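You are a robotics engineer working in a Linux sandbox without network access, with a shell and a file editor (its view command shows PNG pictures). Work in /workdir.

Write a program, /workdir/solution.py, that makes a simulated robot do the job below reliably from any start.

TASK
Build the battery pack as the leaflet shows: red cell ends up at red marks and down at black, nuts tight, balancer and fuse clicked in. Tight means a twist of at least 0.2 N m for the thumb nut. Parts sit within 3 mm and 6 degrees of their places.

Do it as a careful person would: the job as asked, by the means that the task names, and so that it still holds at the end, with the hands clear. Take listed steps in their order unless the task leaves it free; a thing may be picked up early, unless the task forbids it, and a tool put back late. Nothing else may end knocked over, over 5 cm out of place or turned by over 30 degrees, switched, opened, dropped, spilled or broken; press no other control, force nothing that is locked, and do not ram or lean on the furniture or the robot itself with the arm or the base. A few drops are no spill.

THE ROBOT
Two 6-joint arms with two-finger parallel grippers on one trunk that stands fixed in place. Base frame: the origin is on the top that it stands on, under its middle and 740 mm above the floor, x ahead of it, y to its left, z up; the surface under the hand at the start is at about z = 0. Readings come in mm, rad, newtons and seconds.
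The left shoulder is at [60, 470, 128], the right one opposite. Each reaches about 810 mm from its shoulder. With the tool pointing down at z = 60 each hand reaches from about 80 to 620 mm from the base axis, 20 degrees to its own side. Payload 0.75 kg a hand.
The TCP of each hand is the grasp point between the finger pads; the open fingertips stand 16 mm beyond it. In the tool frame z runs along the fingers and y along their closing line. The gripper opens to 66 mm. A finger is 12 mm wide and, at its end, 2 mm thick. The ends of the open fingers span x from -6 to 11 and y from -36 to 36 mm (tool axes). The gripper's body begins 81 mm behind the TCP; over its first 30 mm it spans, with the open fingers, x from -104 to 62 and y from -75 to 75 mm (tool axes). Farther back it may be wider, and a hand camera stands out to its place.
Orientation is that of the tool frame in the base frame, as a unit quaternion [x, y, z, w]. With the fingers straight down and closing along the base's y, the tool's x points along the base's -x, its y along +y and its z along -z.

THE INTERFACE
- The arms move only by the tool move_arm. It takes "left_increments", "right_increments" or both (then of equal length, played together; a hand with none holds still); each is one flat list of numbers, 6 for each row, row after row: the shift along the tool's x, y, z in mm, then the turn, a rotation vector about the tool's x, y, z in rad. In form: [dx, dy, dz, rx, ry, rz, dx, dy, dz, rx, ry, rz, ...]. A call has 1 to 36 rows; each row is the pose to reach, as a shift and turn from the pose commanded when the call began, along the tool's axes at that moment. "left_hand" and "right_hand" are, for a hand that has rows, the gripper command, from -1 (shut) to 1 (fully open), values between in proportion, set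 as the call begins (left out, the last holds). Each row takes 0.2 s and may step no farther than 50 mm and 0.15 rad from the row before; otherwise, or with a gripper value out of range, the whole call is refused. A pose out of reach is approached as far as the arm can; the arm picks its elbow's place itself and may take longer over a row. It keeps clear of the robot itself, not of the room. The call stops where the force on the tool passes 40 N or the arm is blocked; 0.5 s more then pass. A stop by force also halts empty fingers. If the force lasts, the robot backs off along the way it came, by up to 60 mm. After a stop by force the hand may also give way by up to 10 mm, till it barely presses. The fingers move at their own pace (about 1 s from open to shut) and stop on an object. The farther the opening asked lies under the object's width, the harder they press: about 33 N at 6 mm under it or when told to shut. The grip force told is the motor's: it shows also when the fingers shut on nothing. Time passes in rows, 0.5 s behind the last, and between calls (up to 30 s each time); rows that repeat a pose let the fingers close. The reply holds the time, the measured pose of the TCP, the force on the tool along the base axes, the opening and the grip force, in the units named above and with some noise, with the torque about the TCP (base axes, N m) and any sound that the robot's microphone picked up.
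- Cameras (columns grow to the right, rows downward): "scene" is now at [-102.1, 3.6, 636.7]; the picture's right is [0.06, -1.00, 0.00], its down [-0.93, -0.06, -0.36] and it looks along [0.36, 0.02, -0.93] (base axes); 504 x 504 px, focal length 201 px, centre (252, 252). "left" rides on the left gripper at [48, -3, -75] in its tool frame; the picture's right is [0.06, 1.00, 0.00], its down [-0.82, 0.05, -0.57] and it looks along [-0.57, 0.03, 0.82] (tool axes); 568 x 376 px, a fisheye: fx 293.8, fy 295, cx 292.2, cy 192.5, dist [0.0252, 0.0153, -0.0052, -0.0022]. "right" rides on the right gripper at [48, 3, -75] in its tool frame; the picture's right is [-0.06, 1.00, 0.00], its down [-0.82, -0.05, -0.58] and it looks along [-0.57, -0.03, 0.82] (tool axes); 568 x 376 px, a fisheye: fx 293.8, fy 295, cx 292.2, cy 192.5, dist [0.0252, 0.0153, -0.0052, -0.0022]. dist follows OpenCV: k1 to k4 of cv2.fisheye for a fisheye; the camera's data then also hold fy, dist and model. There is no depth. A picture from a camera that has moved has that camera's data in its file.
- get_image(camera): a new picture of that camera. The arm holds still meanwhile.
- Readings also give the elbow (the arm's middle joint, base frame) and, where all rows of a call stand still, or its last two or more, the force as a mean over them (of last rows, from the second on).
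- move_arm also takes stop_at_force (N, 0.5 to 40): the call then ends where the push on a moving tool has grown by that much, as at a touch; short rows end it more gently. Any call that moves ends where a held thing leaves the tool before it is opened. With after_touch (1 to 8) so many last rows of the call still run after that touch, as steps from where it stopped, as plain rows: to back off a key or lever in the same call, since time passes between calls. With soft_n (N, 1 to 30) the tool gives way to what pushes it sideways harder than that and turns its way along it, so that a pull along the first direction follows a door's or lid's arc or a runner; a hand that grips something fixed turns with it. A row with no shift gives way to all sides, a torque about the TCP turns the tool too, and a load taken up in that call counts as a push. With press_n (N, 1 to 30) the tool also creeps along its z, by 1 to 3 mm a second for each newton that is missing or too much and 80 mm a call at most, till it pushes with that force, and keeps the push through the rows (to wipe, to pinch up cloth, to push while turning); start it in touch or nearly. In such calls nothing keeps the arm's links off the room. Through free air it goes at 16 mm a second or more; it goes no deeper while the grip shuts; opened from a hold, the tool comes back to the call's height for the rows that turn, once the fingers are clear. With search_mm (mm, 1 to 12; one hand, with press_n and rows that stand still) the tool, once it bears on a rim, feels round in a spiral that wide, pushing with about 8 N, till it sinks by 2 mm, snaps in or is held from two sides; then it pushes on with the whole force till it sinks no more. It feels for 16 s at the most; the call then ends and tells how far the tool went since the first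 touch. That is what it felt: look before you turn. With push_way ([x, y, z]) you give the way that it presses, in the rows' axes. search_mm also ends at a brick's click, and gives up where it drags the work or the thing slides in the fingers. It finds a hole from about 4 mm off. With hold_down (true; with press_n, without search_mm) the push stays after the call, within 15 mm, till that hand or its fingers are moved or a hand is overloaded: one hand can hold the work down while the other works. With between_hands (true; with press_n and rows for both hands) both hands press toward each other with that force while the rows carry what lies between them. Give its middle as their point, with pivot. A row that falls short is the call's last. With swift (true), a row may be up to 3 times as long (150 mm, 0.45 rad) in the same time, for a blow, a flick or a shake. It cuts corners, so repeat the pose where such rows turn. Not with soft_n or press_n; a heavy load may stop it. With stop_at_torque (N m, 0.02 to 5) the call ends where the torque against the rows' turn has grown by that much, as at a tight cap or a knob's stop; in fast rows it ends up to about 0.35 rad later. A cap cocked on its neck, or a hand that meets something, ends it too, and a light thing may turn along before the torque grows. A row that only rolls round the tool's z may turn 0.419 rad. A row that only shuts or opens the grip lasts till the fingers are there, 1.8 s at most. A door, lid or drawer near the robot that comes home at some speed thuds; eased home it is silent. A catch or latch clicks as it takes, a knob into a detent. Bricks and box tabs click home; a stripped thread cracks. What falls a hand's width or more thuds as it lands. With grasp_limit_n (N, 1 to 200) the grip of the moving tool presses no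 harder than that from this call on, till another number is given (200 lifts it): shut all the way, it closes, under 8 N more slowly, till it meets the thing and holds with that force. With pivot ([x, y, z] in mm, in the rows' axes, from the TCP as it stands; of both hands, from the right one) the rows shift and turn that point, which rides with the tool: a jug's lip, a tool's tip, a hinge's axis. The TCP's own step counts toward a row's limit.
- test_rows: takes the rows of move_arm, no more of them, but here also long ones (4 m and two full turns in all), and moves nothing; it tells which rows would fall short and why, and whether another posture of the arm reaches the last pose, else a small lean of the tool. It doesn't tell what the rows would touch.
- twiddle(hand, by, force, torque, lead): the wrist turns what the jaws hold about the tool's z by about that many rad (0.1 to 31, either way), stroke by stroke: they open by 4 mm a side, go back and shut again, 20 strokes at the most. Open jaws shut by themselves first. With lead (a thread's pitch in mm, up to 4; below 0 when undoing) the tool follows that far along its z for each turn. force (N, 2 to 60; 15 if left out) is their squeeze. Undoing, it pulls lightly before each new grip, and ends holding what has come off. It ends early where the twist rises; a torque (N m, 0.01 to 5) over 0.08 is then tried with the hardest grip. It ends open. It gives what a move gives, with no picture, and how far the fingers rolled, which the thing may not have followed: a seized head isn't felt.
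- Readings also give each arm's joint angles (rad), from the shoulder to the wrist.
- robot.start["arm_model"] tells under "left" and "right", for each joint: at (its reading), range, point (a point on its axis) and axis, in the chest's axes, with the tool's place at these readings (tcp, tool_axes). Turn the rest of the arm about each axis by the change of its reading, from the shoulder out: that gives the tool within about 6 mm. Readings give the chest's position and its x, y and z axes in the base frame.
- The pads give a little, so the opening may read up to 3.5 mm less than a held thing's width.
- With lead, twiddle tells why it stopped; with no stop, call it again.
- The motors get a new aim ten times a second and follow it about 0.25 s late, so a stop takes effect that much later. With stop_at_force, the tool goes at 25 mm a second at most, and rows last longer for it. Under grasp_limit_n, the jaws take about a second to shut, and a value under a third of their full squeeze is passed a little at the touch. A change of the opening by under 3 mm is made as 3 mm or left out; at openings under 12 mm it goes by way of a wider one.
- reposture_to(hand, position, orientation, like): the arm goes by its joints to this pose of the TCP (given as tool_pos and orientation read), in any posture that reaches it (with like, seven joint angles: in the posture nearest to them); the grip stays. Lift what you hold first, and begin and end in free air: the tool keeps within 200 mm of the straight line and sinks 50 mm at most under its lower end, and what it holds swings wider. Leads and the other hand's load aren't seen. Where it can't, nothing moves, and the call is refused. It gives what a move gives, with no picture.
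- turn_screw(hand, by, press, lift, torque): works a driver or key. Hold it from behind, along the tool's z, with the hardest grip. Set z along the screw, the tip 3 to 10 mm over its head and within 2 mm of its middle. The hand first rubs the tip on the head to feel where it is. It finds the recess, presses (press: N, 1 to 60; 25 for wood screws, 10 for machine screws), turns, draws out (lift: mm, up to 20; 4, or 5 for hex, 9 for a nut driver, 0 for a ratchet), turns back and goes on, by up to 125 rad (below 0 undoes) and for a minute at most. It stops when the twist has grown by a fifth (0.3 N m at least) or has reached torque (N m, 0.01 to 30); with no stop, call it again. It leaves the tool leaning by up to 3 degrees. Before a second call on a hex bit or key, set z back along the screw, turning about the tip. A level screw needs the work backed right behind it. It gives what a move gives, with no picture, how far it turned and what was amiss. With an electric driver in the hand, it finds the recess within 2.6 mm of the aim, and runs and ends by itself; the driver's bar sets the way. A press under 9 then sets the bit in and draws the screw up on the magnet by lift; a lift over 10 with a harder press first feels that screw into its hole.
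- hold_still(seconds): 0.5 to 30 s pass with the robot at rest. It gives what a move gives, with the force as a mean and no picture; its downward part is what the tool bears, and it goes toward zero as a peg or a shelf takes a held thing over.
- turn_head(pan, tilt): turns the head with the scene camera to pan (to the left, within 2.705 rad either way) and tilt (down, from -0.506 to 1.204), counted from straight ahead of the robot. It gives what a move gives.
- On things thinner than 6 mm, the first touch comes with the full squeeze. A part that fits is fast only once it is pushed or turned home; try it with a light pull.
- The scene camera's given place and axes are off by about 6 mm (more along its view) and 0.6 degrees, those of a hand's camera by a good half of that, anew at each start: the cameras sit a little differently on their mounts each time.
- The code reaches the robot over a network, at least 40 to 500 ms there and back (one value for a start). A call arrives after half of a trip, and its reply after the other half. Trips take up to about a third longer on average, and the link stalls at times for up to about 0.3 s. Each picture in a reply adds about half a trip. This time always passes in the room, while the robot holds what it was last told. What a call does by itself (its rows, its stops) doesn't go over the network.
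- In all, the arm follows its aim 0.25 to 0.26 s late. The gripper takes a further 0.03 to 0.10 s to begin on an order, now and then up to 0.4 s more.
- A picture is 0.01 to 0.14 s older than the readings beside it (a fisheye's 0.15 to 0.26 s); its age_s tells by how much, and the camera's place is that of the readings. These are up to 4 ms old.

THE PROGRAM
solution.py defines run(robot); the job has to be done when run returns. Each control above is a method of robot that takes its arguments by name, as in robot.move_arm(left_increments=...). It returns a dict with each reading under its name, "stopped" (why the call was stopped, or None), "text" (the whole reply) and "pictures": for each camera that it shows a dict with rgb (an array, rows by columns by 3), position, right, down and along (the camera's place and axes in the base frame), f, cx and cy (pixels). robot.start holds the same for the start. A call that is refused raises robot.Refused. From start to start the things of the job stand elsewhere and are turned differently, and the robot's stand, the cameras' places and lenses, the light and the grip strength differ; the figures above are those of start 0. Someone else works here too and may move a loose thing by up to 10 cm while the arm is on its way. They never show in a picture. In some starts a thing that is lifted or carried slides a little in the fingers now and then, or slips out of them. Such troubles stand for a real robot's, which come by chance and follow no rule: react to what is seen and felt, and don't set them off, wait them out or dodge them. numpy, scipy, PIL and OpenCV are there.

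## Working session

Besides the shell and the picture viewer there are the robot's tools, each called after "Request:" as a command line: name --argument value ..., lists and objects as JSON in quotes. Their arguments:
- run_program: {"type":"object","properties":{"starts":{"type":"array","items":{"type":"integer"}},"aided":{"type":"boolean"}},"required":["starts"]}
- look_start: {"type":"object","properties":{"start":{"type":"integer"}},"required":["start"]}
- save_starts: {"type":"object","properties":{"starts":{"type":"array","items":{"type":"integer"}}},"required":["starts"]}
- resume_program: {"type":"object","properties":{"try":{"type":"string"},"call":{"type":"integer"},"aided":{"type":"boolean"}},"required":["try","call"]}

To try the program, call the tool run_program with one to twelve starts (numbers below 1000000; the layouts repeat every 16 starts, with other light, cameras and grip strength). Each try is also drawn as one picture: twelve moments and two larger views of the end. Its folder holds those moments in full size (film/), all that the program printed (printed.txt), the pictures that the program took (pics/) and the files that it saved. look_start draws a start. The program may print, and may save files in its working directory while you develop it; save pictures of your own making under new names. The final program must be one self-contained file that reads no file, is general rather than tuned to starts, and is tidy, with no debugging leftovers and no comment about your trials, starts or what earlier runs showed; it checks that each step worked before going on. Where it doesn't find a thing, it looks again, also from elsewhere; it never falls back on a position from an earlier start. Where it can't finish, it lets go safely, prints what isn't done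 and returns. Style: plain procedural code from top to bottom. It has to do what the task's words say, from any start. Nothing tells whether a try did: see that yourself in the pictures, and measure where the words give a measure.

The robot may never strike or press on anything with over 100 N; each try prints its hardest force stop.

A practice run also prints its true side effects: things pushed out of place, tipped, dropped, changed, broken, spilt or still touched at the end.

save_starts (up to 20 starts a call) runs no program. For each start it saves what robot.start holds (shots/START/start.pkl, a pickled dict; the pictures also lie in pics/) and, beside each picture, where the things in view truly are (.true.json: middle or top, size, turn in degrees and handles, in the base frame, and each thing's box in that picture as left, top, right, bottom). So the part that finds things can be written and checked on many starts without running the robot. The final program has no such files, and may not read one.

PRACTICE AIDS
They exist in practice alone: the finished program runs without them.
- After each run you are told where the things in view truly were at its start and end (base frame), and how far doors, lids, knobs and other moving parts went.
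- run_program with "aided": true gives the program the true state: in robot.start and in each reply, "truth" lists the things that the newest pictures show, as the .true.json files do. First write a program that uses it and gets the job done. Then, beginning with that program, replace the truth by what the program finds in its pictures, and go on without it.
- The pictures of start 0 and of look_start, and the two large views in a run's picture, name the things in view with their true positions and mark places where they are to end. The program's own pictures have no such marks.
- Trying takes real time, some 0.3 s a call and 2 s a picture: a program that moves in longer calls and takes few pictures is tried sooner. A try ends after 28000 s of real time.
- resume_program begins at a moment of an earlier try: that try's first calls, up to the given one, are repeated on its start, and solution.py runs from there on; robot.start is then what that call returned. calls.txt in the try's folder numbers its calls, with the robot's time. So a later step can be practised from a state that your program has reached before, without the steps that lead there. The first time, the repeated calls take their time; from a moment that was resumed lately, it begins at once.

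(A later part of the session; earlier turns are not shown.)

```bash
cd /workdir && cat src/c_belief.py
```

```text
# ---------------------------------------------------------------- where everything is, and how surely
# One Kalman filter holds the pose of each camera and thing on what carries it, and for each hand
# how far its joints truly are from their readings.

NODES = list(HANDS) + ["left camera", "right camera", "scene camera"] + THINGS
NOWHERE = pose((0, 0, -5000))


def block(name):
    return slice(6 * NODES.index(name), 6 * NODES.index(name) + 6)


def doubt(side, height, tilt, yaw):
    """A covariance from deviations in mm and degrees."""
    return np.diag(np.array([side, side, height, tilt * DEG, tilt * DEG, yaw * DEG]) ** 2)


def place(name):
    if name is None:
        return np.eye(4)
    if name in HANDS:
        return true_pose(name, S.joints[name])
    return place(S.carrier[name]) @ S.pose[name]


def relative(viewer, name):
    return inverse(place(viewer)) @ place(name)


def known():
    return [name for name in THINGS if place(name)[2, 3] > NOWHERE[2, 3] / 2]


def family(name):
    """A thing and all that it carries."""
    return [name] + [member for child in THINGS if S.carrier[child] == name for member in family(child)]


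def put(name, T, carrier, spread):
    """Begins anew with a thing at a pose on its carrier."""
    S.pose[name], S.carrier[name] = T, carrier
    S.cov[block(name)] = S.cov[:, block(name)] = 0
    loosen(name, spread)


def loosen(name, spread):
    S.cov[block(name), block(name)] += spread


def lever(name, T):
    """How a pose that rides with the named thing moves, along its own axes, with a step of the whole state."""
    A = np.zeros((6, len(S.cov)))
    while name:
        axes = T[:3, :3].T @ place(S.carrier[name])[:3, :3]
        arm = (T[:3, 3] - place(name)[:3, 3]) @ T[:3, :3]
        A[:, block(name)] = np.block([[axes, np.cross(axes.T, arm).T], [np.zeros((3, 3)), axes]])
        if name in HANDS:
            A[:, block(name)] = A[:, block(name)] @ forward(name, S.joints[name])[1]
        name = S.carrier[name]
    return A


def link(viewer, name):
    return lever(name, place(name)) - lever(viewer, place(name))


def carry(name, carrier):
    """Lets a thing ride on another carrier from now on."""
    T, change = relative(carrier, name), np.eye(len(S.cov))
    change[block(name)] = np.kron(np.eye(2), T[:3, :3]) @ link(carrier, name)
    S.pose[name], S.carrier[name], S.cov = T, carrier, change @ S.cov @ change.T


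def gain_of(viewer, name):
    A = link(viewer, name)
    spread = A @ S.cov @ A.T + 1e-12 * np.eye(6)
    return S.cov @ A.T @ inverse(spread), spread


def follow(viewer, name, gain, goal):
    """Moves the state by the likeliest way till the thing stands at that pose to the viewer."""
    for _ in range(3):
        step = gain @ apart(np.eye(4), inverse(relative(viewer, name)) @ goal)
        S.pose = {node: (np.add if node in HANDS else moved)(T, step[block(node)]) for node, T in S.pose.items()}


def sharpen(gain, spread, information):
    S.cov = S.cov - gain @ (spread - inverse(inverse(spread) + information)) @ gain.T
    S.cov = (S.cov + S.cov.T) / 2


def forget_offsets(hand):
    put(hand, np.zeros(6), None, np.diag(np.array([0.5, 0.6, 0.7, 2.3, 2.3, 2.5]) * DEG) ** 2)


def drift(hand):
    """The joints' offsets change as the arm moves."""
    size = min(0.0003 + 0.012 * np.linalg.norm(S.joints[hand] - S.judged[hand]), 0.025)
    loosen(hand, np.diag(size * np.array([0.35, 0.35, 0.45, 1, 1, 1])) ** 2)
    S.judged[hand] = S.joints[hand]


# ---------------------------------------------------------------- seeing

def camera_pose(picture):
    T = pose(picture["position"])
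    T[:3, :3] = Rotation.from_matrix(np.transpose([picture["right"], picture["down"], picture["along"]])).as_matrix()
    return T


def tints(rgb):
    """Brightness and two damped differences of colour."""
    mixed = np.float32(rgb) @ np.float32([[1 / 6, 1, 0.5], [1 / 6, -1, 0.5], [1 / 6, 0, -1]])
    mixed[..., 1:] = 90 * np.tanh(mixed[..., 1:] / 90)
    return mixed


def finger_outline(side, gap):
    return (FINGER + (0, gap / 2, 0)) * (1, side, 1)


def make_view(source, picture):
    view = {key: picture[key] for key in ("f", "fy", "cx", "cy", "dist") if key in picture}
    rgb = np.float32(picture["rgb"])
    view.update(camera=source + " camera", image=cv2.GaussianBlur(rgb, (0, 0), 0.6),
                tints=tints(cv2.GaussianBlur(rgb, (0, 0), 1.2)))
    hidden = np.ones(rgb.shape[:2], np.uint8)
    hidden[1:-1, 1:-1] = 0
    if source in HANDS:
        for side in (1, -1):
            corners = finger_outline(side, S.gap[source])
            corners[0] += 0.6 * (corners[0] - corners[1])
            corners[4] += 0.3 * (corners[4] - corners[3])
            pixels = to_pixels(view, apply(inverse(S.pose[view["camera"]]), corners))
            cv2.fillPoly(hidden, [np.int32(np.r_[pixels, [[side * 2000, 2000], [side * 2000, pixels[0, 1]]]])], 1)
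    for hand in HANDS:
        drift(hand)
    view["free"] = 1 - cv2.dilate(hidden, np.ones((5, 5), np.uint8))
    return view


def take_view(source):
    return make_view(source, S.robot.get_image(camera=source)["pictures"][source])


def scenery(names):
    return [(form_of(name), place(name)) for name in names]


def patch(view, name, shown, count=300):
    """Points on and round a thing (in its own frame), and the tints that the camera should see there."""
    form, eye = form_of(name), place(view["camera"])[:3, 3]
    margin = np.clip(0.2 * min((form["high"] - form["low"])[:2]), 4, 10)
    edges = np.vstack([apply(T, member["edges"][:, :3]) for member, T in scenery(family(name))])
    points = S.random.choice(edges, count) + S.random.normal(0, margin, (count, 3))
    rays, reach = unit(points - eye), np.linalg.norm(points - eye, axis=1)
    depth, colour = cast(scenery(shown), eye, rays)
    points = eye + rays * np.where(abs(depth - reach) < 30, depth, reach)[:, None]
    return apply(inverse(place(name)), points), tints(colour[:, 0])


def likeness(view, points, expected):
    """For each set of points (camera frame), how well the picture's tints there go with the expected ones."""
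    pixels = to_pixels(view, np.float32(points))
    weight = np.float32(pick_up(view["free"], pixels))[..., None]
    total = weight.sum(1, keepdims=True) + 1e-6
    seen = pick_up(view["tints"], pixels)
    seen, expected = ((t - (t * weight).sum(1, keepdims=True) / total) * weight for t in (seen, expected))
    a, b, both = ((t * u).sum((1, 2)) for t, u in ((seen, seen), (expected, expected), (seen, expected)))
    return both / np.sqrt((a + 0.15 * b) * b + 1) * np.minimum(1, total[:, 0, 0] / 60)


def rough_step(expected, spread, rate):
    """The step from an expected pose, within its spread, that a rating of poses likes best."""
    middle, width, root = np.zeros(6), 1.3 * np.eye(6), np.linalg.cholesky(spread)
    for count in (1500, 400, 300, 300):
        draws = middle + S.random.normal(size=(count, 6)) @ width.T
        steps = draws @ root.T
        turns = expected[:3, :3] @ Rotation.from_rotvec(steps[:, 3:]).as_matrix()
        score = rate(turns, apply(expected, steps[:, :3])) - 0.004 * (draws ** 2).sum(1)
        best = draws[np.argsort(-score)[:20]]
        middle = best[0]
        width = np.linalg.cholesky(0.6 * (best - middle).T @ (best - middle) / len(best) + 1e-5 * np.eye(6))
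    return root @ middle


def matching_step(view, name, spread):
    points, colours = patch(view, name, known())
    return rough_step(relative(view["camera"], name), spread, lambda turns, shifts: likeness(
        view, points @ turns.transpose(0, 2, 1) + shifts[:, None], colours))


def fine_step(view, expected, spread, step, span, edges, colour_steps):
    """Draws edge points to the picture's edges: the better step, its information and the share of points that fit."""
    pixels, normals, slopes = edge_pixels(view, expected @ pose(step[:3], step[3:]), edges)
    off, clear = nearest_edges(view, pixels, normals, colour_steps, span)
    H = np.einsum("ni,nij->nj", normals, slopes)
    off = off + H @ step
    for _ in range(5):
        weight = clear / (1 + ((off - H @ step) / (0.2 + span / 4)) ** 2) ** 2 * 4 / (1 + len(off) / 150)
        information = (H.T * weight) @ H
        step = np.linalg.solve(information + inverse(spread), (H.T * weight) @ off)
    found, due = (clear > 0.4) & (abs(off - H @ step) < 1), np.linalg.norm(colour_steps[:, -1], axis=1) > 30
    return step, information, found.sum() / max(10, (found | due).sum())


def fit(view, name, search=True):
    """Fits a thing to a picture: the share of its edges that fit (None if it can't be in sight),
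    the step from its expected pose, and that step's information."""
    camera, form, before = view["camera"], form_of(name), S.pose
    expected, starts, fits = relative(camera, name), [np.zeros(6)], [(-np.inf, None, None, None)]
    gain, spread = gain_of(camera, name)
    pixels, _, slopes = edge_pixels(view, expected, form["edges"][::7])
    slopes = slopes[is_free(view, pixels)]
    if len(slopes) < 4:
        return None, None, None
    blur = np.sqrt(np.einsum("nai,ij,naj->n", slopes, spread, slopes).mean())
    if search and blur > 2.5:
        starts.append(matching_step(view, name, spread))
    for step in starts:
        for spans in ((6, 4, 3), (3, 2, 2)) if blur > 1.2 else ((3, 2, 2),):
            follow(camera, name, gain, expected @ pose(step[:3], step[3:]))
            edges, colour_steps = visible_edges(view, place(camera), form, place(name), scenery(known()))
            if len(edges) < 15:
                break
            for span in spans:
                step, information, share = fine_step(view, expected, spread, step, span, edges, colour_steps)
        else:
            fits.append((share - 0.004 * step @ inverse(spread) @ step, share, step, information))
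    S.pose = before
    return max(fits, key=lambda option: option[0])[1:]


def see(view, name, search=True, least=0.5):
    """Takes in where a picture shows a thing, and tells whether it does show it.
    A loose thing that is far from where it was expected has been moved."""
    camera = view["camera"]
    share, step, information = fit(view, name, search)
    if share is None or share < least:
        return False
    if S.carrier[name] not in HANDS + ("base",) and step @ inverse(gain_of(camera, name)[1]) @ step > 16:
        loosen(name, doubt(20, 0, 0, 8))
    gain, spread = gain_of(camera, name)
    follow(camera, name, gain, relative(camera, name) @ pose(step[:3], step[3:]))
    sharpen(gain, spread, information)
    return True


def calibrate(hand, picture):
    """Finds the camera's true place on its hand from the outline of the fingers."""
    camera = hand + " camera"
    view = make_view(hand, picture)
    edges = np.vstack([line_points(*finger_outline(side, S.gap[hand])[[i, i + 1]]) * (1, 1, 1, side, side, side)
                       for side in (1, -1) for i in (0, 2, 3)])
    expected = relative(camera, hand)
    gain, spread = gain_of(camera, hand)
    normals = edge_pixels(view, expected, edges)[1]

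    def dark_inside(turns, shifts):
        pixels = to_pixels(view, edges[:, :3] @ turns.transpose(0, 2, 1) + shifts[:, None])
        inner, outer = (pick_up(view["image"], pixels + k * normals).mean(2) + 5 for k in (-3, 3))
        return np.clip(np.log(outer / inner), -0.5, 0.5).mean(1) * 2

    step = rough_step(expected, spread, dark_inside)
    for span in (6, 4, 3, 2, 2):
        step, information, share = fine_step(view, expected, spread, step, span, edges,
                                             np.tile((60.0, 70.0, 75.0), (len(edges), 1, 1)))
    if share > 0.7:
        follow(camera, hand, gain, expected @ pose(step[:3], step[3:]))
        sharpen(gain, spread, information)
    return share > 0.7


def grid(middle, half_x, half_y, spacing):
    x, y = np.meshgrid(np.arange(-half_x, half_x + 1, spacing), np.arange(-half_y, half_y + 1, spacing))
    return apply(middle, np.c_[x.ravel(), y.ravel(), np.zeros(x.size)])


def covers(name, points, margin=0.0):
    """Which points lie over or under a thing's outline."""
    form, own = form_of(name), apply(inverse(place(name)), points)
    return ((own > form["low"] - margin) & (own < form["high"] + margin))[..., :2].all(-1)


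def proof(view, name, least):
    """How strongly a picture speaks for a thing at its pose: by the edge points that fit beyond chance.
    It doesn't if too small a share fits, or if it lacks the tints that the thing adds to what lies behind it."""
    camera, share = place(view["camera"]), fit(view, name, search=False)[0] or 0
    points, colours = patch(view, name, known())
    rays = unit(apply(place(name), points) - camera[:3, 3])
    behind = tints(cast(scenery([other for other in known() if other not in family(name)]), camera[:3, 3], rays)[1][:, 0])
    behind -= behind.mean(0)
    added = colours - behind * (colours * behind).sum() / ((behind ** 2).sum() + 1)
    if share < least or likeness(view, apply(relative(view["camera"], name), points)[None], added)[0] < 0.25:
        return 0
    return (share - 0.4) * len(visible_edges(view, camera, form_of(name), place(name), scenery(known()))[0])


def find(view, name, rests, spots, carrier=None, least=0.5, beat=0.0):
    """Looks for a thing in each of some resting poses at each of some spots that nothing else is known to take up.
    Returns the proof for the best of them, or 0 if none beats the proof given."""
    poses, old_carrier, cov = dict(S.pose), S.carrier[name], S.cov.copy()
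    to_camera, to_carrier = inverse(place(view["camera"])), inverse(place(carrier))
    others = [other for other in known() if other not in family(name) + [carrier] and S.carrier[other] not in HANDS]
    for other in others:
        spots = spots[~covers(other, spots) | (spots[:, 2] > middle_of(other)[2])]
    spots = spots[is_free(view, to_pixels(view, apply(to_camera, spots)))]
    scores = np.zeros((len(rests), len(spots)))
    tiles = np.unique(np.round(spots[:, :2] / (0.5 * place(view["camera"])[2, 3])) @ (1, 1000), return_inverse=True)[1]
    for tile in np.unique(tiles):
        for i, rest in enumerate(rests):
            put(name, to_carrier @ shifted(rest, spots[tiles == tile].mean(0)), carrier, 0)
            points, colours = patch(view, name, family(name) + [carrier] * bool(carrier), 200)
            scores[i, tiles == tile] = likeness(view, apply(to_camera, apply(rest, points) + spots[tiles == tile, None]), colours)
    best, spread = (beat, None), doubt(40, 0.5, 0.2, 30)
    for _ in range(5):
        if scores.max(initial=0) < 0.15:
            break
        i, k = np.unravel_index(scores.argmax(), scores.shape)
        alike = [np.linalg.norm(turn_of(inverse(rest) @ rests[i])) < 0.4 for rest in rests]
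        scores[np.ix_(alike, np.linalg.norm(spots - spots[k], axis=1) < 22)] = 0
        put(name, to_carrier @ shifted(rests[i], spots[k]), carrier, spread)
        axes, slack = np.kron(np.eye(2), rests[i][:3, :3]), 2 + max(form_of(name)["high"] - form_of(name)["low"]) / 12
        step = matching_step(view, name, axes.T @ doubt(slack, 0.1, 0.1, 6) @ axes)
        T = S.pose[name] = S.pose[name] @ pose(step[:3], step[3:])
        if not any(covers(other, middle_of(name)) for other in others if kind_of(other) == kind_of(name)):
            best = max(best, (proof(view, name, least), T), key=lambda pair: pair[0])
        S.pose = dict(poses)
    if best[1] is None:
        S.pose, S.carrier[name], S.cov = poses, old_carrier, cov
        return 0
    put(name, best[1], carrier, spread)
    see(view, name, search=False, least=0)
    return best[0]


def middle_of(name):
    return apply(place(name), (form_of(name)["low"] + form_of(name)["high"]) / 2)


def begin(robot):
    """Sets up the state from the first readings."""
    S.robot, S.random = robot, np.random.default_rng(0)
    S.pose, S.carrier, S.cov = {}, {}, np.zeros((6 * len(NODES), 6 * len(NODES)))
    S.gap, S.joints, S.arm, S.slack = {}, {}, {}, {}
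    S.heard, S.setbacks, S.built, S.touched = "", 0, {}, set()
    S.haunts, S.friction = {name: {} for name in THINGS}, {hand: [] for hand in HANDS}
    chest = pose(robot.start["chest position"])
    chest[:3, :3] = np.transpose(robot.start["chest axes"])
    for hand in HANDS:
        S.arm[hand], S.slack[hand] = arm_from(robot.start["arm_model"][hand], chest), np.zeros(6)
        mount = inverse(S.arm[hand].tool) @ camera_pose(robot.start["pictures"][hand])
        forget_offsets(hand)
        put(hand + " camera", mount, hand, doubt(3.5, 3.5, 0.35, 0.35))
    note(robot.start)
    S.judged, S.aim = dict(S.joints), dict(S.joints)
    for name in THINGS:
        put(name, NOWHERE, None, 0)
    put("scene camera", camera_pose(robot.start["pictures"]["scene"]), None, doubt(5, 7, 0.5, 0.5))
```

```bash
cd /workdir && cat src/d_motion.py src/e_plan.py
```

```text
# ---------------------------------------------------------------- the arms

JOINTS = [0, 1, 3, 4, 5, 6]
DEAD_BAND = np.array([5, 11, 7, 3, 2, 5]) / 1000


def arm_from(model, chest):
    tool = pose(model["tcp"])
    tool[:3, :3] = Rotation.from_matrix(np.transpose(model["tool_axes"])).as_matrix()
    return SimpleNamespace(at=np.array(model["at"])[JOINTS], limits=np.array(model["range"])[JOINTS].T,
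                           points=apply(chest, model["point"])[JOINTS], tool=chest @ tool,
                           axes=unit(np.array(model["axis"])[JOINTS] @ chest[:3, :3].T))


def forward(hand, joints):
    """The tool's pose at these joint angles, and its Jacobian."""
    arm, T, axes, points = S.arm[hand], np.eye(4), [], []
    for axis, point, angle in zip(arm.axes, arm.points, joints - arm.at):
        axes.append(T[:3, :3] @ axis)
        points.append(apply(T, point))
        turn = pose(turn=axis * angle)
        T = T @ shifted(turn, point - apply(turn, point))
    T = T @ arm.tool
    return T, np.c_[np.cross(axes, T[:3, 3] - points), axes].T


def backward(hand, goal, joints):
    """Joint angles, from those given, that bring the tool to a pose."""
    scale = np.array([1, 1, 1, 200, 200, 200])
    for _ in range(40):
        T, J = forward(hand, joints)
        error, J = apart(T, goal) * scale, J * scale[:, None]
        if abs(error).max() < 0.01:
            break
        step = np.linalg.solve(J.T @ J + 9 * np.eye(6), J.T @ error)
        joints = np.clip(joints + step * min(1, 0.4 / abs(step).max()), *S.arm[hand].limits)
    return joints


def note(reply):
    """Keeps the readings of a reply."""
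    S.reply = reply
    S.heard += str(reply.get("heard", ""))
    for hand in HANDS:
        T = pose(reply[hand + "_tool_pos"], Rotation.from_quat(reply[hand + "_orientation"]).as_rotvec())
        S.gap[hand] = reply[hand + "_finger_gap"]
        S.joints[hand] = backward(hand, T, np.array(reply[hand + "_joint angles"])[JOINTS])
    return reply["stopped"]


def true_pose(hand, joints):
    return forward(hand, joints + S.pose[hand])[0]


def joints_for(hand, goal, near):
    """Joint angles at which the hand truly has a pose."""
    return backward(hand, goal, near + S.pose[hand]) - S.pose[hand]


def load_of(hand):
    return next((name for name in THINGS if S.carrier[name] == hand), None)


def check_loads():
    for hand in HANDS:
        name = load_of(hand)
        if name and (S.gap[hand] < 5 or f"({hand} hand): the held thing left" in (S.reply["stopped"] or "")):
            carry(name, None)
            raise Setback(f"the {name} slipped out", name)


def retrust(hand, trust):
    """Friction keeps a joint a dead band behind its last aim, so the readings tell what is commanded;
    trust is their weight against the aim that was sent."""
    S.aim[hand] = S.aim[hand] + trust * (S.joints[hand] + DEAD_BAND * S.slack[hand] - S.aim[hand])


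def send(hand, aims, trust, **options):
    """One call whose rows are these joint aims."""
    start = inverse(forward(hand, S.aim[hand])[0])
    rows = [apart(np.eye(4), start @ forward(hand, aim)[0]) for aim in aims]
    stopped = note(S.robot.move_arm(**{hand + "_increments": np.round(rows, 5).ravel().tolist()}, **options))
    S.aim[hand] = aims[-1]
    retrust(hand, 1 if stopped else trust)
    check_loads()
    if stopped and "stop_at_torque" not in options:
        raise Setback(stopped)
    return stopped


def play(hand, path, touching=False, **options):
    """Moves through joint angles, one set a row, leading each joint by its dead band."""
    joints, slack, aims, slacks = S.joints[hand], S.slack[hand], [S.aim[hand]], [S.slack[hand]]
    for following in path + path[-1:]:
        moves = abs(following - joints) > 0.0015
        joints, slack = np.where(moves, following, joints), np.where(moves, np.sign(following - joints), slack)
        last, aim = aims[-1], joints + DEAD_BAND * slack
        step = apart(forward(hand, last)[0], forward(hand, aim)[0])
        count = int(max(np.linalg.norm(step[:3]) / 44, np.linalg.norm(step[3:]) / 0.13)) + 1
        aims += [last + (aim - last) * (i + 1) / count for i in range(count)]
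        slacks += [slack] * count
    trust = 0.0 if touching else 1.0 if np.ptp(aims, axis=0).max() > 0.1 else 0.4
    for i in range(1, len(aims), 36):
        S.slack[hand] = slacks[i:i + 36][-1]
        send(hand, aims[i:i + 36], trust, **options)


def line(hand, joints, goal, pace=35):
    """Joint angles along a straight line from those given to a pose, so many mm apart."""
    start, path = true_pose(hand, joints), [joints]
    step = apart(start, goal)
    count = int(max(np.linalg.norm(step[:3]) / pace, np.linalg.norm(step[3:]) / 0.1)) + 1
    for i in range(count):
        path.append(joints_for(hand, between(start, goal, (i + 1) / count), path[-1]))
    return path[1:]


def go(hand, goal, pace=35, **options):
    play(hand, line(hand, S.joints[hand], goal, pace), **options)


def reach(hand, goal, pace=6, within=2.0):
    """Goes to a pose, and makes up for what the soft joints leave over."""
    for _ in range(3):
        if np.linalg.norm(apart(place(hand), goal) * (1, 1, 1, 50, 50, 50)) > within:
            go(hand, goal, pace)


def roll(hand, angle, pace=0.4, **options):
    """Rolls the wrist to an angle and moves no other joint."""
    count = int(abs(angle - S.aim[hand][5]) / pace) + 1
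    return send(hand, np.linspace(S.aim[hand], np.r_[S.aim[hand][:5], angle], count + 1)[1:], 0, **options)


def feel_down(hand, force):
    """Feels round with what the hand holds till it sinks, and pushes it on with a force. Tells whether it sank."""
    stopped = note(S.robot.move_arm(**{hand + "_increments": [0.0] * 12}, press_n=force, search_mm=4,
                                    push_way=(-UP @ place(hand)[:3, :3]).tolist()))
    S.aim[hand], S.slack[hand] = S.joints[hand], np.zeros(6)
    check_loads()
    return bool(stopped)


def swing(hand, start, end):
    """Joint angles from one set to another, with the tool kept on a straight line that bends round the mast."""
    a, b = (forward(hand, joints)[0][:3, 3] for joints in (start, end))
    least = min(200, np.hypot(*a[:2]), np.hypot(*b[:2]))
    count = int(max(np.linalg.norm(b - a) / 32, abs(end - start)[[0, 3, 4, 5]].sum() / 0.12, abs(end - start).max() / 0.1)) + 1
    path = []
    for share in np.arange(1, count + 1) / count:
        joints = start + share * (end - start)
        T, point = forward(hand, joints)[0], a + share * (b - a)
        T[:3, 3] = np.r_[point[:2] * max(1, least / np.hypot(*point[:2])), point[2]]
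        path.append(backward(hand, T, joints))
    return path


def set_grip(hand, gap, **options):
    """Opens or shuts the fingers to a gap in mm."""
    return note(S.robot.move_arm(**{hand + "_increments": [0.0] * 12}, **opening(hand, gap), **options))


def opening(hand, gap):
    return {hand + "_hand": min(gap / 33 - 1, 1)}


def downward(point, yaw, lean=0.0):
    """The hand pointing down, its camera toward -x at yaw 0, leaning so that the fingers point away from the camera."""
    return flat(*point, yaw) @ pose(turn=(0, np.pi - lean, 0))


def bearing(hand, point):
    way = point - S.arm[hand].points[0]
    return np.arctan2(way[1], way[0])


def wrist_at(T):
    return apply(T, (0, 0, -200))


def stretch(hand, T):
    return np.linalg.norm(wrist_at(T) - S.arm[hand].points[1])


def arm_angles(hand, wrist):
    """The arm's heading, the upper arm's dip and the elbow's bend that bring the wrist to a point."""
    shoulder, elbow, _, own_wrist = S.arm[hand].points[1:5]
    upper, fore, way = (np.linalg.norm(b - a) for a, b in ((shoulder, elbow), (elbow, own_wrist), (shoulder, wrist)))
    lift, bend = np.arccos(np.clip([(upper ** 2 + way ** 2 - fore ** 2) / (2 * upper * way),
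                                    (way ** 2 - upper ** 2 - fore ** 2) / (2 * upper * fore)], -1, 1))
    return np.array([bearing(hand, wrist), -lift - np.arcsin((wrist - shoulder)[2] / way), bend])


def posture(hand, goal):
    """Joint angles for a pose, with the elbow up and the wrist bent the way it is for a downward tool."""
    arm, joints = S.arm[hand], np.zeros(6)
    change = arm_angles(hand, wrist_at(goal)) - arm_angles(hand, arm.points[4])
    joints[:3] = arm.at[:3] + change * (arm.axes[0, 2], 1, 1)
    T, J = forward(hand, joints)
    z, axes = goal[:3, 2] @ T[:3, :3], J[3:, 3:].T @ T[:3, :3]
    joints[3:5] = np.arctan2(z[1], z[0]) * axes[0, 2], np.arctan2(np.hypot(z[0], z[1]), z[2])
    joints[5] = turn_of(inverse(forward(hand, joints)[0]) @ goal)[2] * axes[2, 2]
    return joints


# ---------------------------------------------------------------- choosing hands and grips

PAD = np.array([2.2, 0, 11])
CLEAR_HEIGHT, LONGEST_STRETCH, NUT_WAIST = 130, 596, 8.5
LEANS, ACROSS = (0, 12, -12, 24, -24, 36, -36, 48, -48), 90 * DEG


def pinch(width, height, yaw=ACROSS, side=np.eye(4), offset=0.0, leans=LEANS, price=0.0):
    """A place to pinch a part: how wide it is there, and the pose of the pads' middle on it."""
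    return SimpleNamespace(width=width, leans=leans, price=price,
                           pads=flat(0, 0, height) @ side @ downward((0, 0, 0), yaw) @ pose((offset, 0, 0)))


def spare(width, height, side, yaw=0.0, out=0.0):
    """A pinch for a part that has fallen over, or that passes between the hands."""
    return pinch(width, height, yaw, side @ pose(out * UP), leans=(0, 24, -24), price=5)


PINCHES = {
    "cell": [pinch(21, 55), pinch(21, 15, side=OVER), spare(21, 18, SIDE), spare(21, 52, SIDE)],
    "frame": [pinch(32.3, 6.8)],
    "bar": [pinch(32.2, 6.8)],
    "link": [pinch(16, 8.5), pinch(23.6, 9.3, yaw=0, price=2), spare(43.5, 1.3, OVER), spare(16, 4, OVER, ACROSS),
             spare(43.5, 1.3, SIDE), spare(23.6, 9, SIDE), spare(13.7, 7.1, SIDE, ACROSS)],
    "nut": [pinch(25.8, NUT_WAIST, offset=PAD[0], leans=(0,)), spare(25.8, 7, OVER), spare(25.8, 9, SIDE)],
    "balancer": [pinch(14, 31), pinch(44, 31, yaw=0), pinch(14, 31, offset=9, price=2), pinch(14, 31, offset=-9, price=2),
                 spare(44, 19, OVER), spare(14, 19, OVER, ACROSS), spare(44, 19, SIDE, out=1)],
    "fuse": [pinch(12, 23), pinch(29, 23, yaw=0), spare(29, 18, OVER), spare(12, 18, OVER, ACROSS),
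             spare(29, 18, SIDE, out=1.5)],
}


def other(hand):
    return HANDS[1 - HANDS.index(hand)]


def alike_turns(name):
    """The turns about its own z that leave a part looking the same."""
    count = 24 if kind_of(name) in ("cell", "nut") else 2
    return [flat(0, 0, 0, 2 * np.pi * i / count) for i in range(count)]


def grips_of(name):
    """All ways to hold a part, the plainest first."""
    grips = []
    for p in PINCHES[kind_of(name)]:
        for lean in np.array(p.leans) * DEG:
            shallower = max(0, 5.3 * (np.cos(lean) - 1) + 5 * abs(np.sin(lean)))
            grips.append(SimpleNamespace(width=p.width, price=p.price + abs(lean) / (12 * DEG),
                                         hand=p.pads @ pose((0, 0, -shallower), (0, lean, 0)) @ pose(-PAD)))
    return sorted(grips, key=lambda grip: grip.price)


def clearance(T, gap, but):
    """The room between a hand at this pose and the table and all things but one."""
    boxes = hand_boxes(gap)
    corners = apply(T, corners_of(boxes))
    room = corners[:, 2].min()
    for name in known():
        form, at = form_of(name), place(name)
        if name != but and room_between(form["boxes"], apply(inverse(at), T[None, :3, 3])) < 200:
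            margin = 25 * (name == "leaflet")
            room = min(room, room_between(boxes, apply(inverse(T) @ at, form["edges"][::4, :3])) - margin,
                       room_between(form["boxes"], apply(inverse(at), corners)) - margin)
    return room


def span(name, T):
    """The lowest and the highest z of a thing at a pose."""
    z = apply(T, corners_of(form_of(name)["boxes"]))[:, 2]
    return z.min(), z.max()


def overhead(T, name, part=None):
    """A pose of the hand raised till it, and a part that rides with it, clear all that stands on the table."""
    lowest = apply(T, corners_of(hand_boxes(30)))[:, 2].min()
    if name:
        lowest = min(lowest, span(name, T @ S.pose[name] if part is None else part)[0])
    return shifted(T, max(0, CLEAR_HEIGHT - lowest) * UP)


def strain(hand, T):
    """How awkward a pose is for the arm; infinite if it is out of reach."""
    if stretch(hand, T) > LONGEST_STRETCH:
        return np.inf
    joints = posture(hand, T)
    if (joints < S.arm[hand].limits[0] + 0.1).any() or (joints > S.arm[hand].limits[1] - 0.1).any():
        return np.inf
    return (max(0, stretch(hand, T) - 560) / 15 + 0.5 * abs(joints[3]) + 10 * max(0, 0.35 - abs(joints[4]))
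            + 0.15 * joints[5] ** 2)


def best_turn(hand, name, part, hold, gap, turn_price=0.0):
    """Of the alike turns of a part at a pose, the one that suits a hand which holds it so, and its price."""
    options = []
    for turn in alike_turns(name):
        T = part @ turn @ hold
        if T[2, 2] < -0.6 and stretch(hand, overhead(T, name, part)) < LONGEST_STRETCH:
            turned = np.linalg.norm(turn_of(inverse(place(name)) @ part @ turn))
            options.append((strain(hand, T) + turn_price * turned, part @ turn))
    best = (np.inf, None)
    for price, turned in sorted(options, key=lambda option: option[0]):
        if price < best[0] and clearance(turned @ hold, gap, name) > 0.3:
            price += 0.3 * max(0, 5 - clearance(shifted(turned @ hold, 5 * UP), gap, name))
            best = min(best, (price, turned), key=lambda option: option[0])
    return best


def best_approach(hand, name, grip):
    """The price of coming at a lying part for a grip, its turn, and how wide the fingers can be open for that."""
    for spare_room in (16, 10, 6):
        price, part = best_turn(hand, name, place(name), grip.hand, grip.width + spare_room)
        if price < np.inf:
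            break
    return price + (16 - spare_room) / 2, part, grip.width + spare_room


def grip_on(name):
    """How a part is held now."""
    return SimpleNamespace(width=S.gap[S.carrier[name]], hand=inverse(S.pose[name]))


def meeting(giver, name, held, grip):
    """Where a hand that holds a part in one grip can offer it to the other hand for another:
    the price, and the poses of both hands."""
    taker, best = other(giver), (np.inf, None, None)
    across = unit((S.arm[taker].points[0] - S.arm[giver].points[0]))
    giving, taking = hand_boxes(held.width), hand_boxes(grip.width + 16)
    for turn in alike_turns(name)[::max(1, len(alike_turns(name)) // 4)]:
        G = inverse(held.hand) @ turn @ grip.hand
        if min(room_between(giving, apply(G, corners_of(taking))), room_between(taking, apply(inverse(G), corners_of(giving)))) < 3:
            continue
        level = pose(turn=Rotation.align_vectors([across], [unit(UP - G[:3, 2])])[0].as_rotvec())
        for roll in np.arange(12) * np.pi / 6:
            T = pose(turn=roll * across) @ level
            T = shifted(T, (210, 0, 240) - apply(T, G[:3, 3] / 2))
            price = strain(giver, T) + strain(taker, T @ G) + 3 * (T[2, 2] + (T @ G)[2, 2])
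            best = min(best, (price, T, T @ G), key=lambda option: option[0])
    return best


def cheapest(options):
    return [option[1:] for option in sorted(options, key=lambda option: option[0]) if option[0] < np.inf]


def plan(name, seat):
    """The hands and grips that hold a part in turn, from where it is to its seat; none if it can't be done."""
    holder, goal = S.carrier[name], place("base") @ seat
    picks, places, direct = [], [], [(np.inf, None)]
    if holder in HANDS:
        held = SimpleNamespace(hand=holder, grip=grip_on(name))
        picks.append((0, held))
        if best_turn(holder, name, goal, held.grip.hand, held.grip.width + 6)[0] < np.inf:
            return [held]
    for grip in grips_of(name):
        for hand in HANDS if grip.price <= min(price for price, _ in direct) else ():
            way = SimpleNamespace(hand=hand, grip=grip)
            places.append((grip.price + best_turn(hand, name, goal, grip.hand, grip.width + 6)[0], way))
            if holder not in HANDS:
                price, way.part, way.gap = best_approach(hand, name, grip)
                picks.append((grip.price + price, way))
                direct.append((price + places[-1][0], way))
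    pairs = cheapest([(a + b, first, last) for a, first in picks for b, last in places])

    def can_pass(giver, taker):
        return giver.hand != taker.hand and meeting(giver.hand, name, giver.grip, taker.grip)[0] < np.inf

    detours = ((first, way, last) for first, last in pairs[:12] for _, way in places)
    for ways in itertools.chain(cheapest(direct), pairs, detours):
        if all(map(can_pass, ways, ways[1:])):
            return ways
    return None
```

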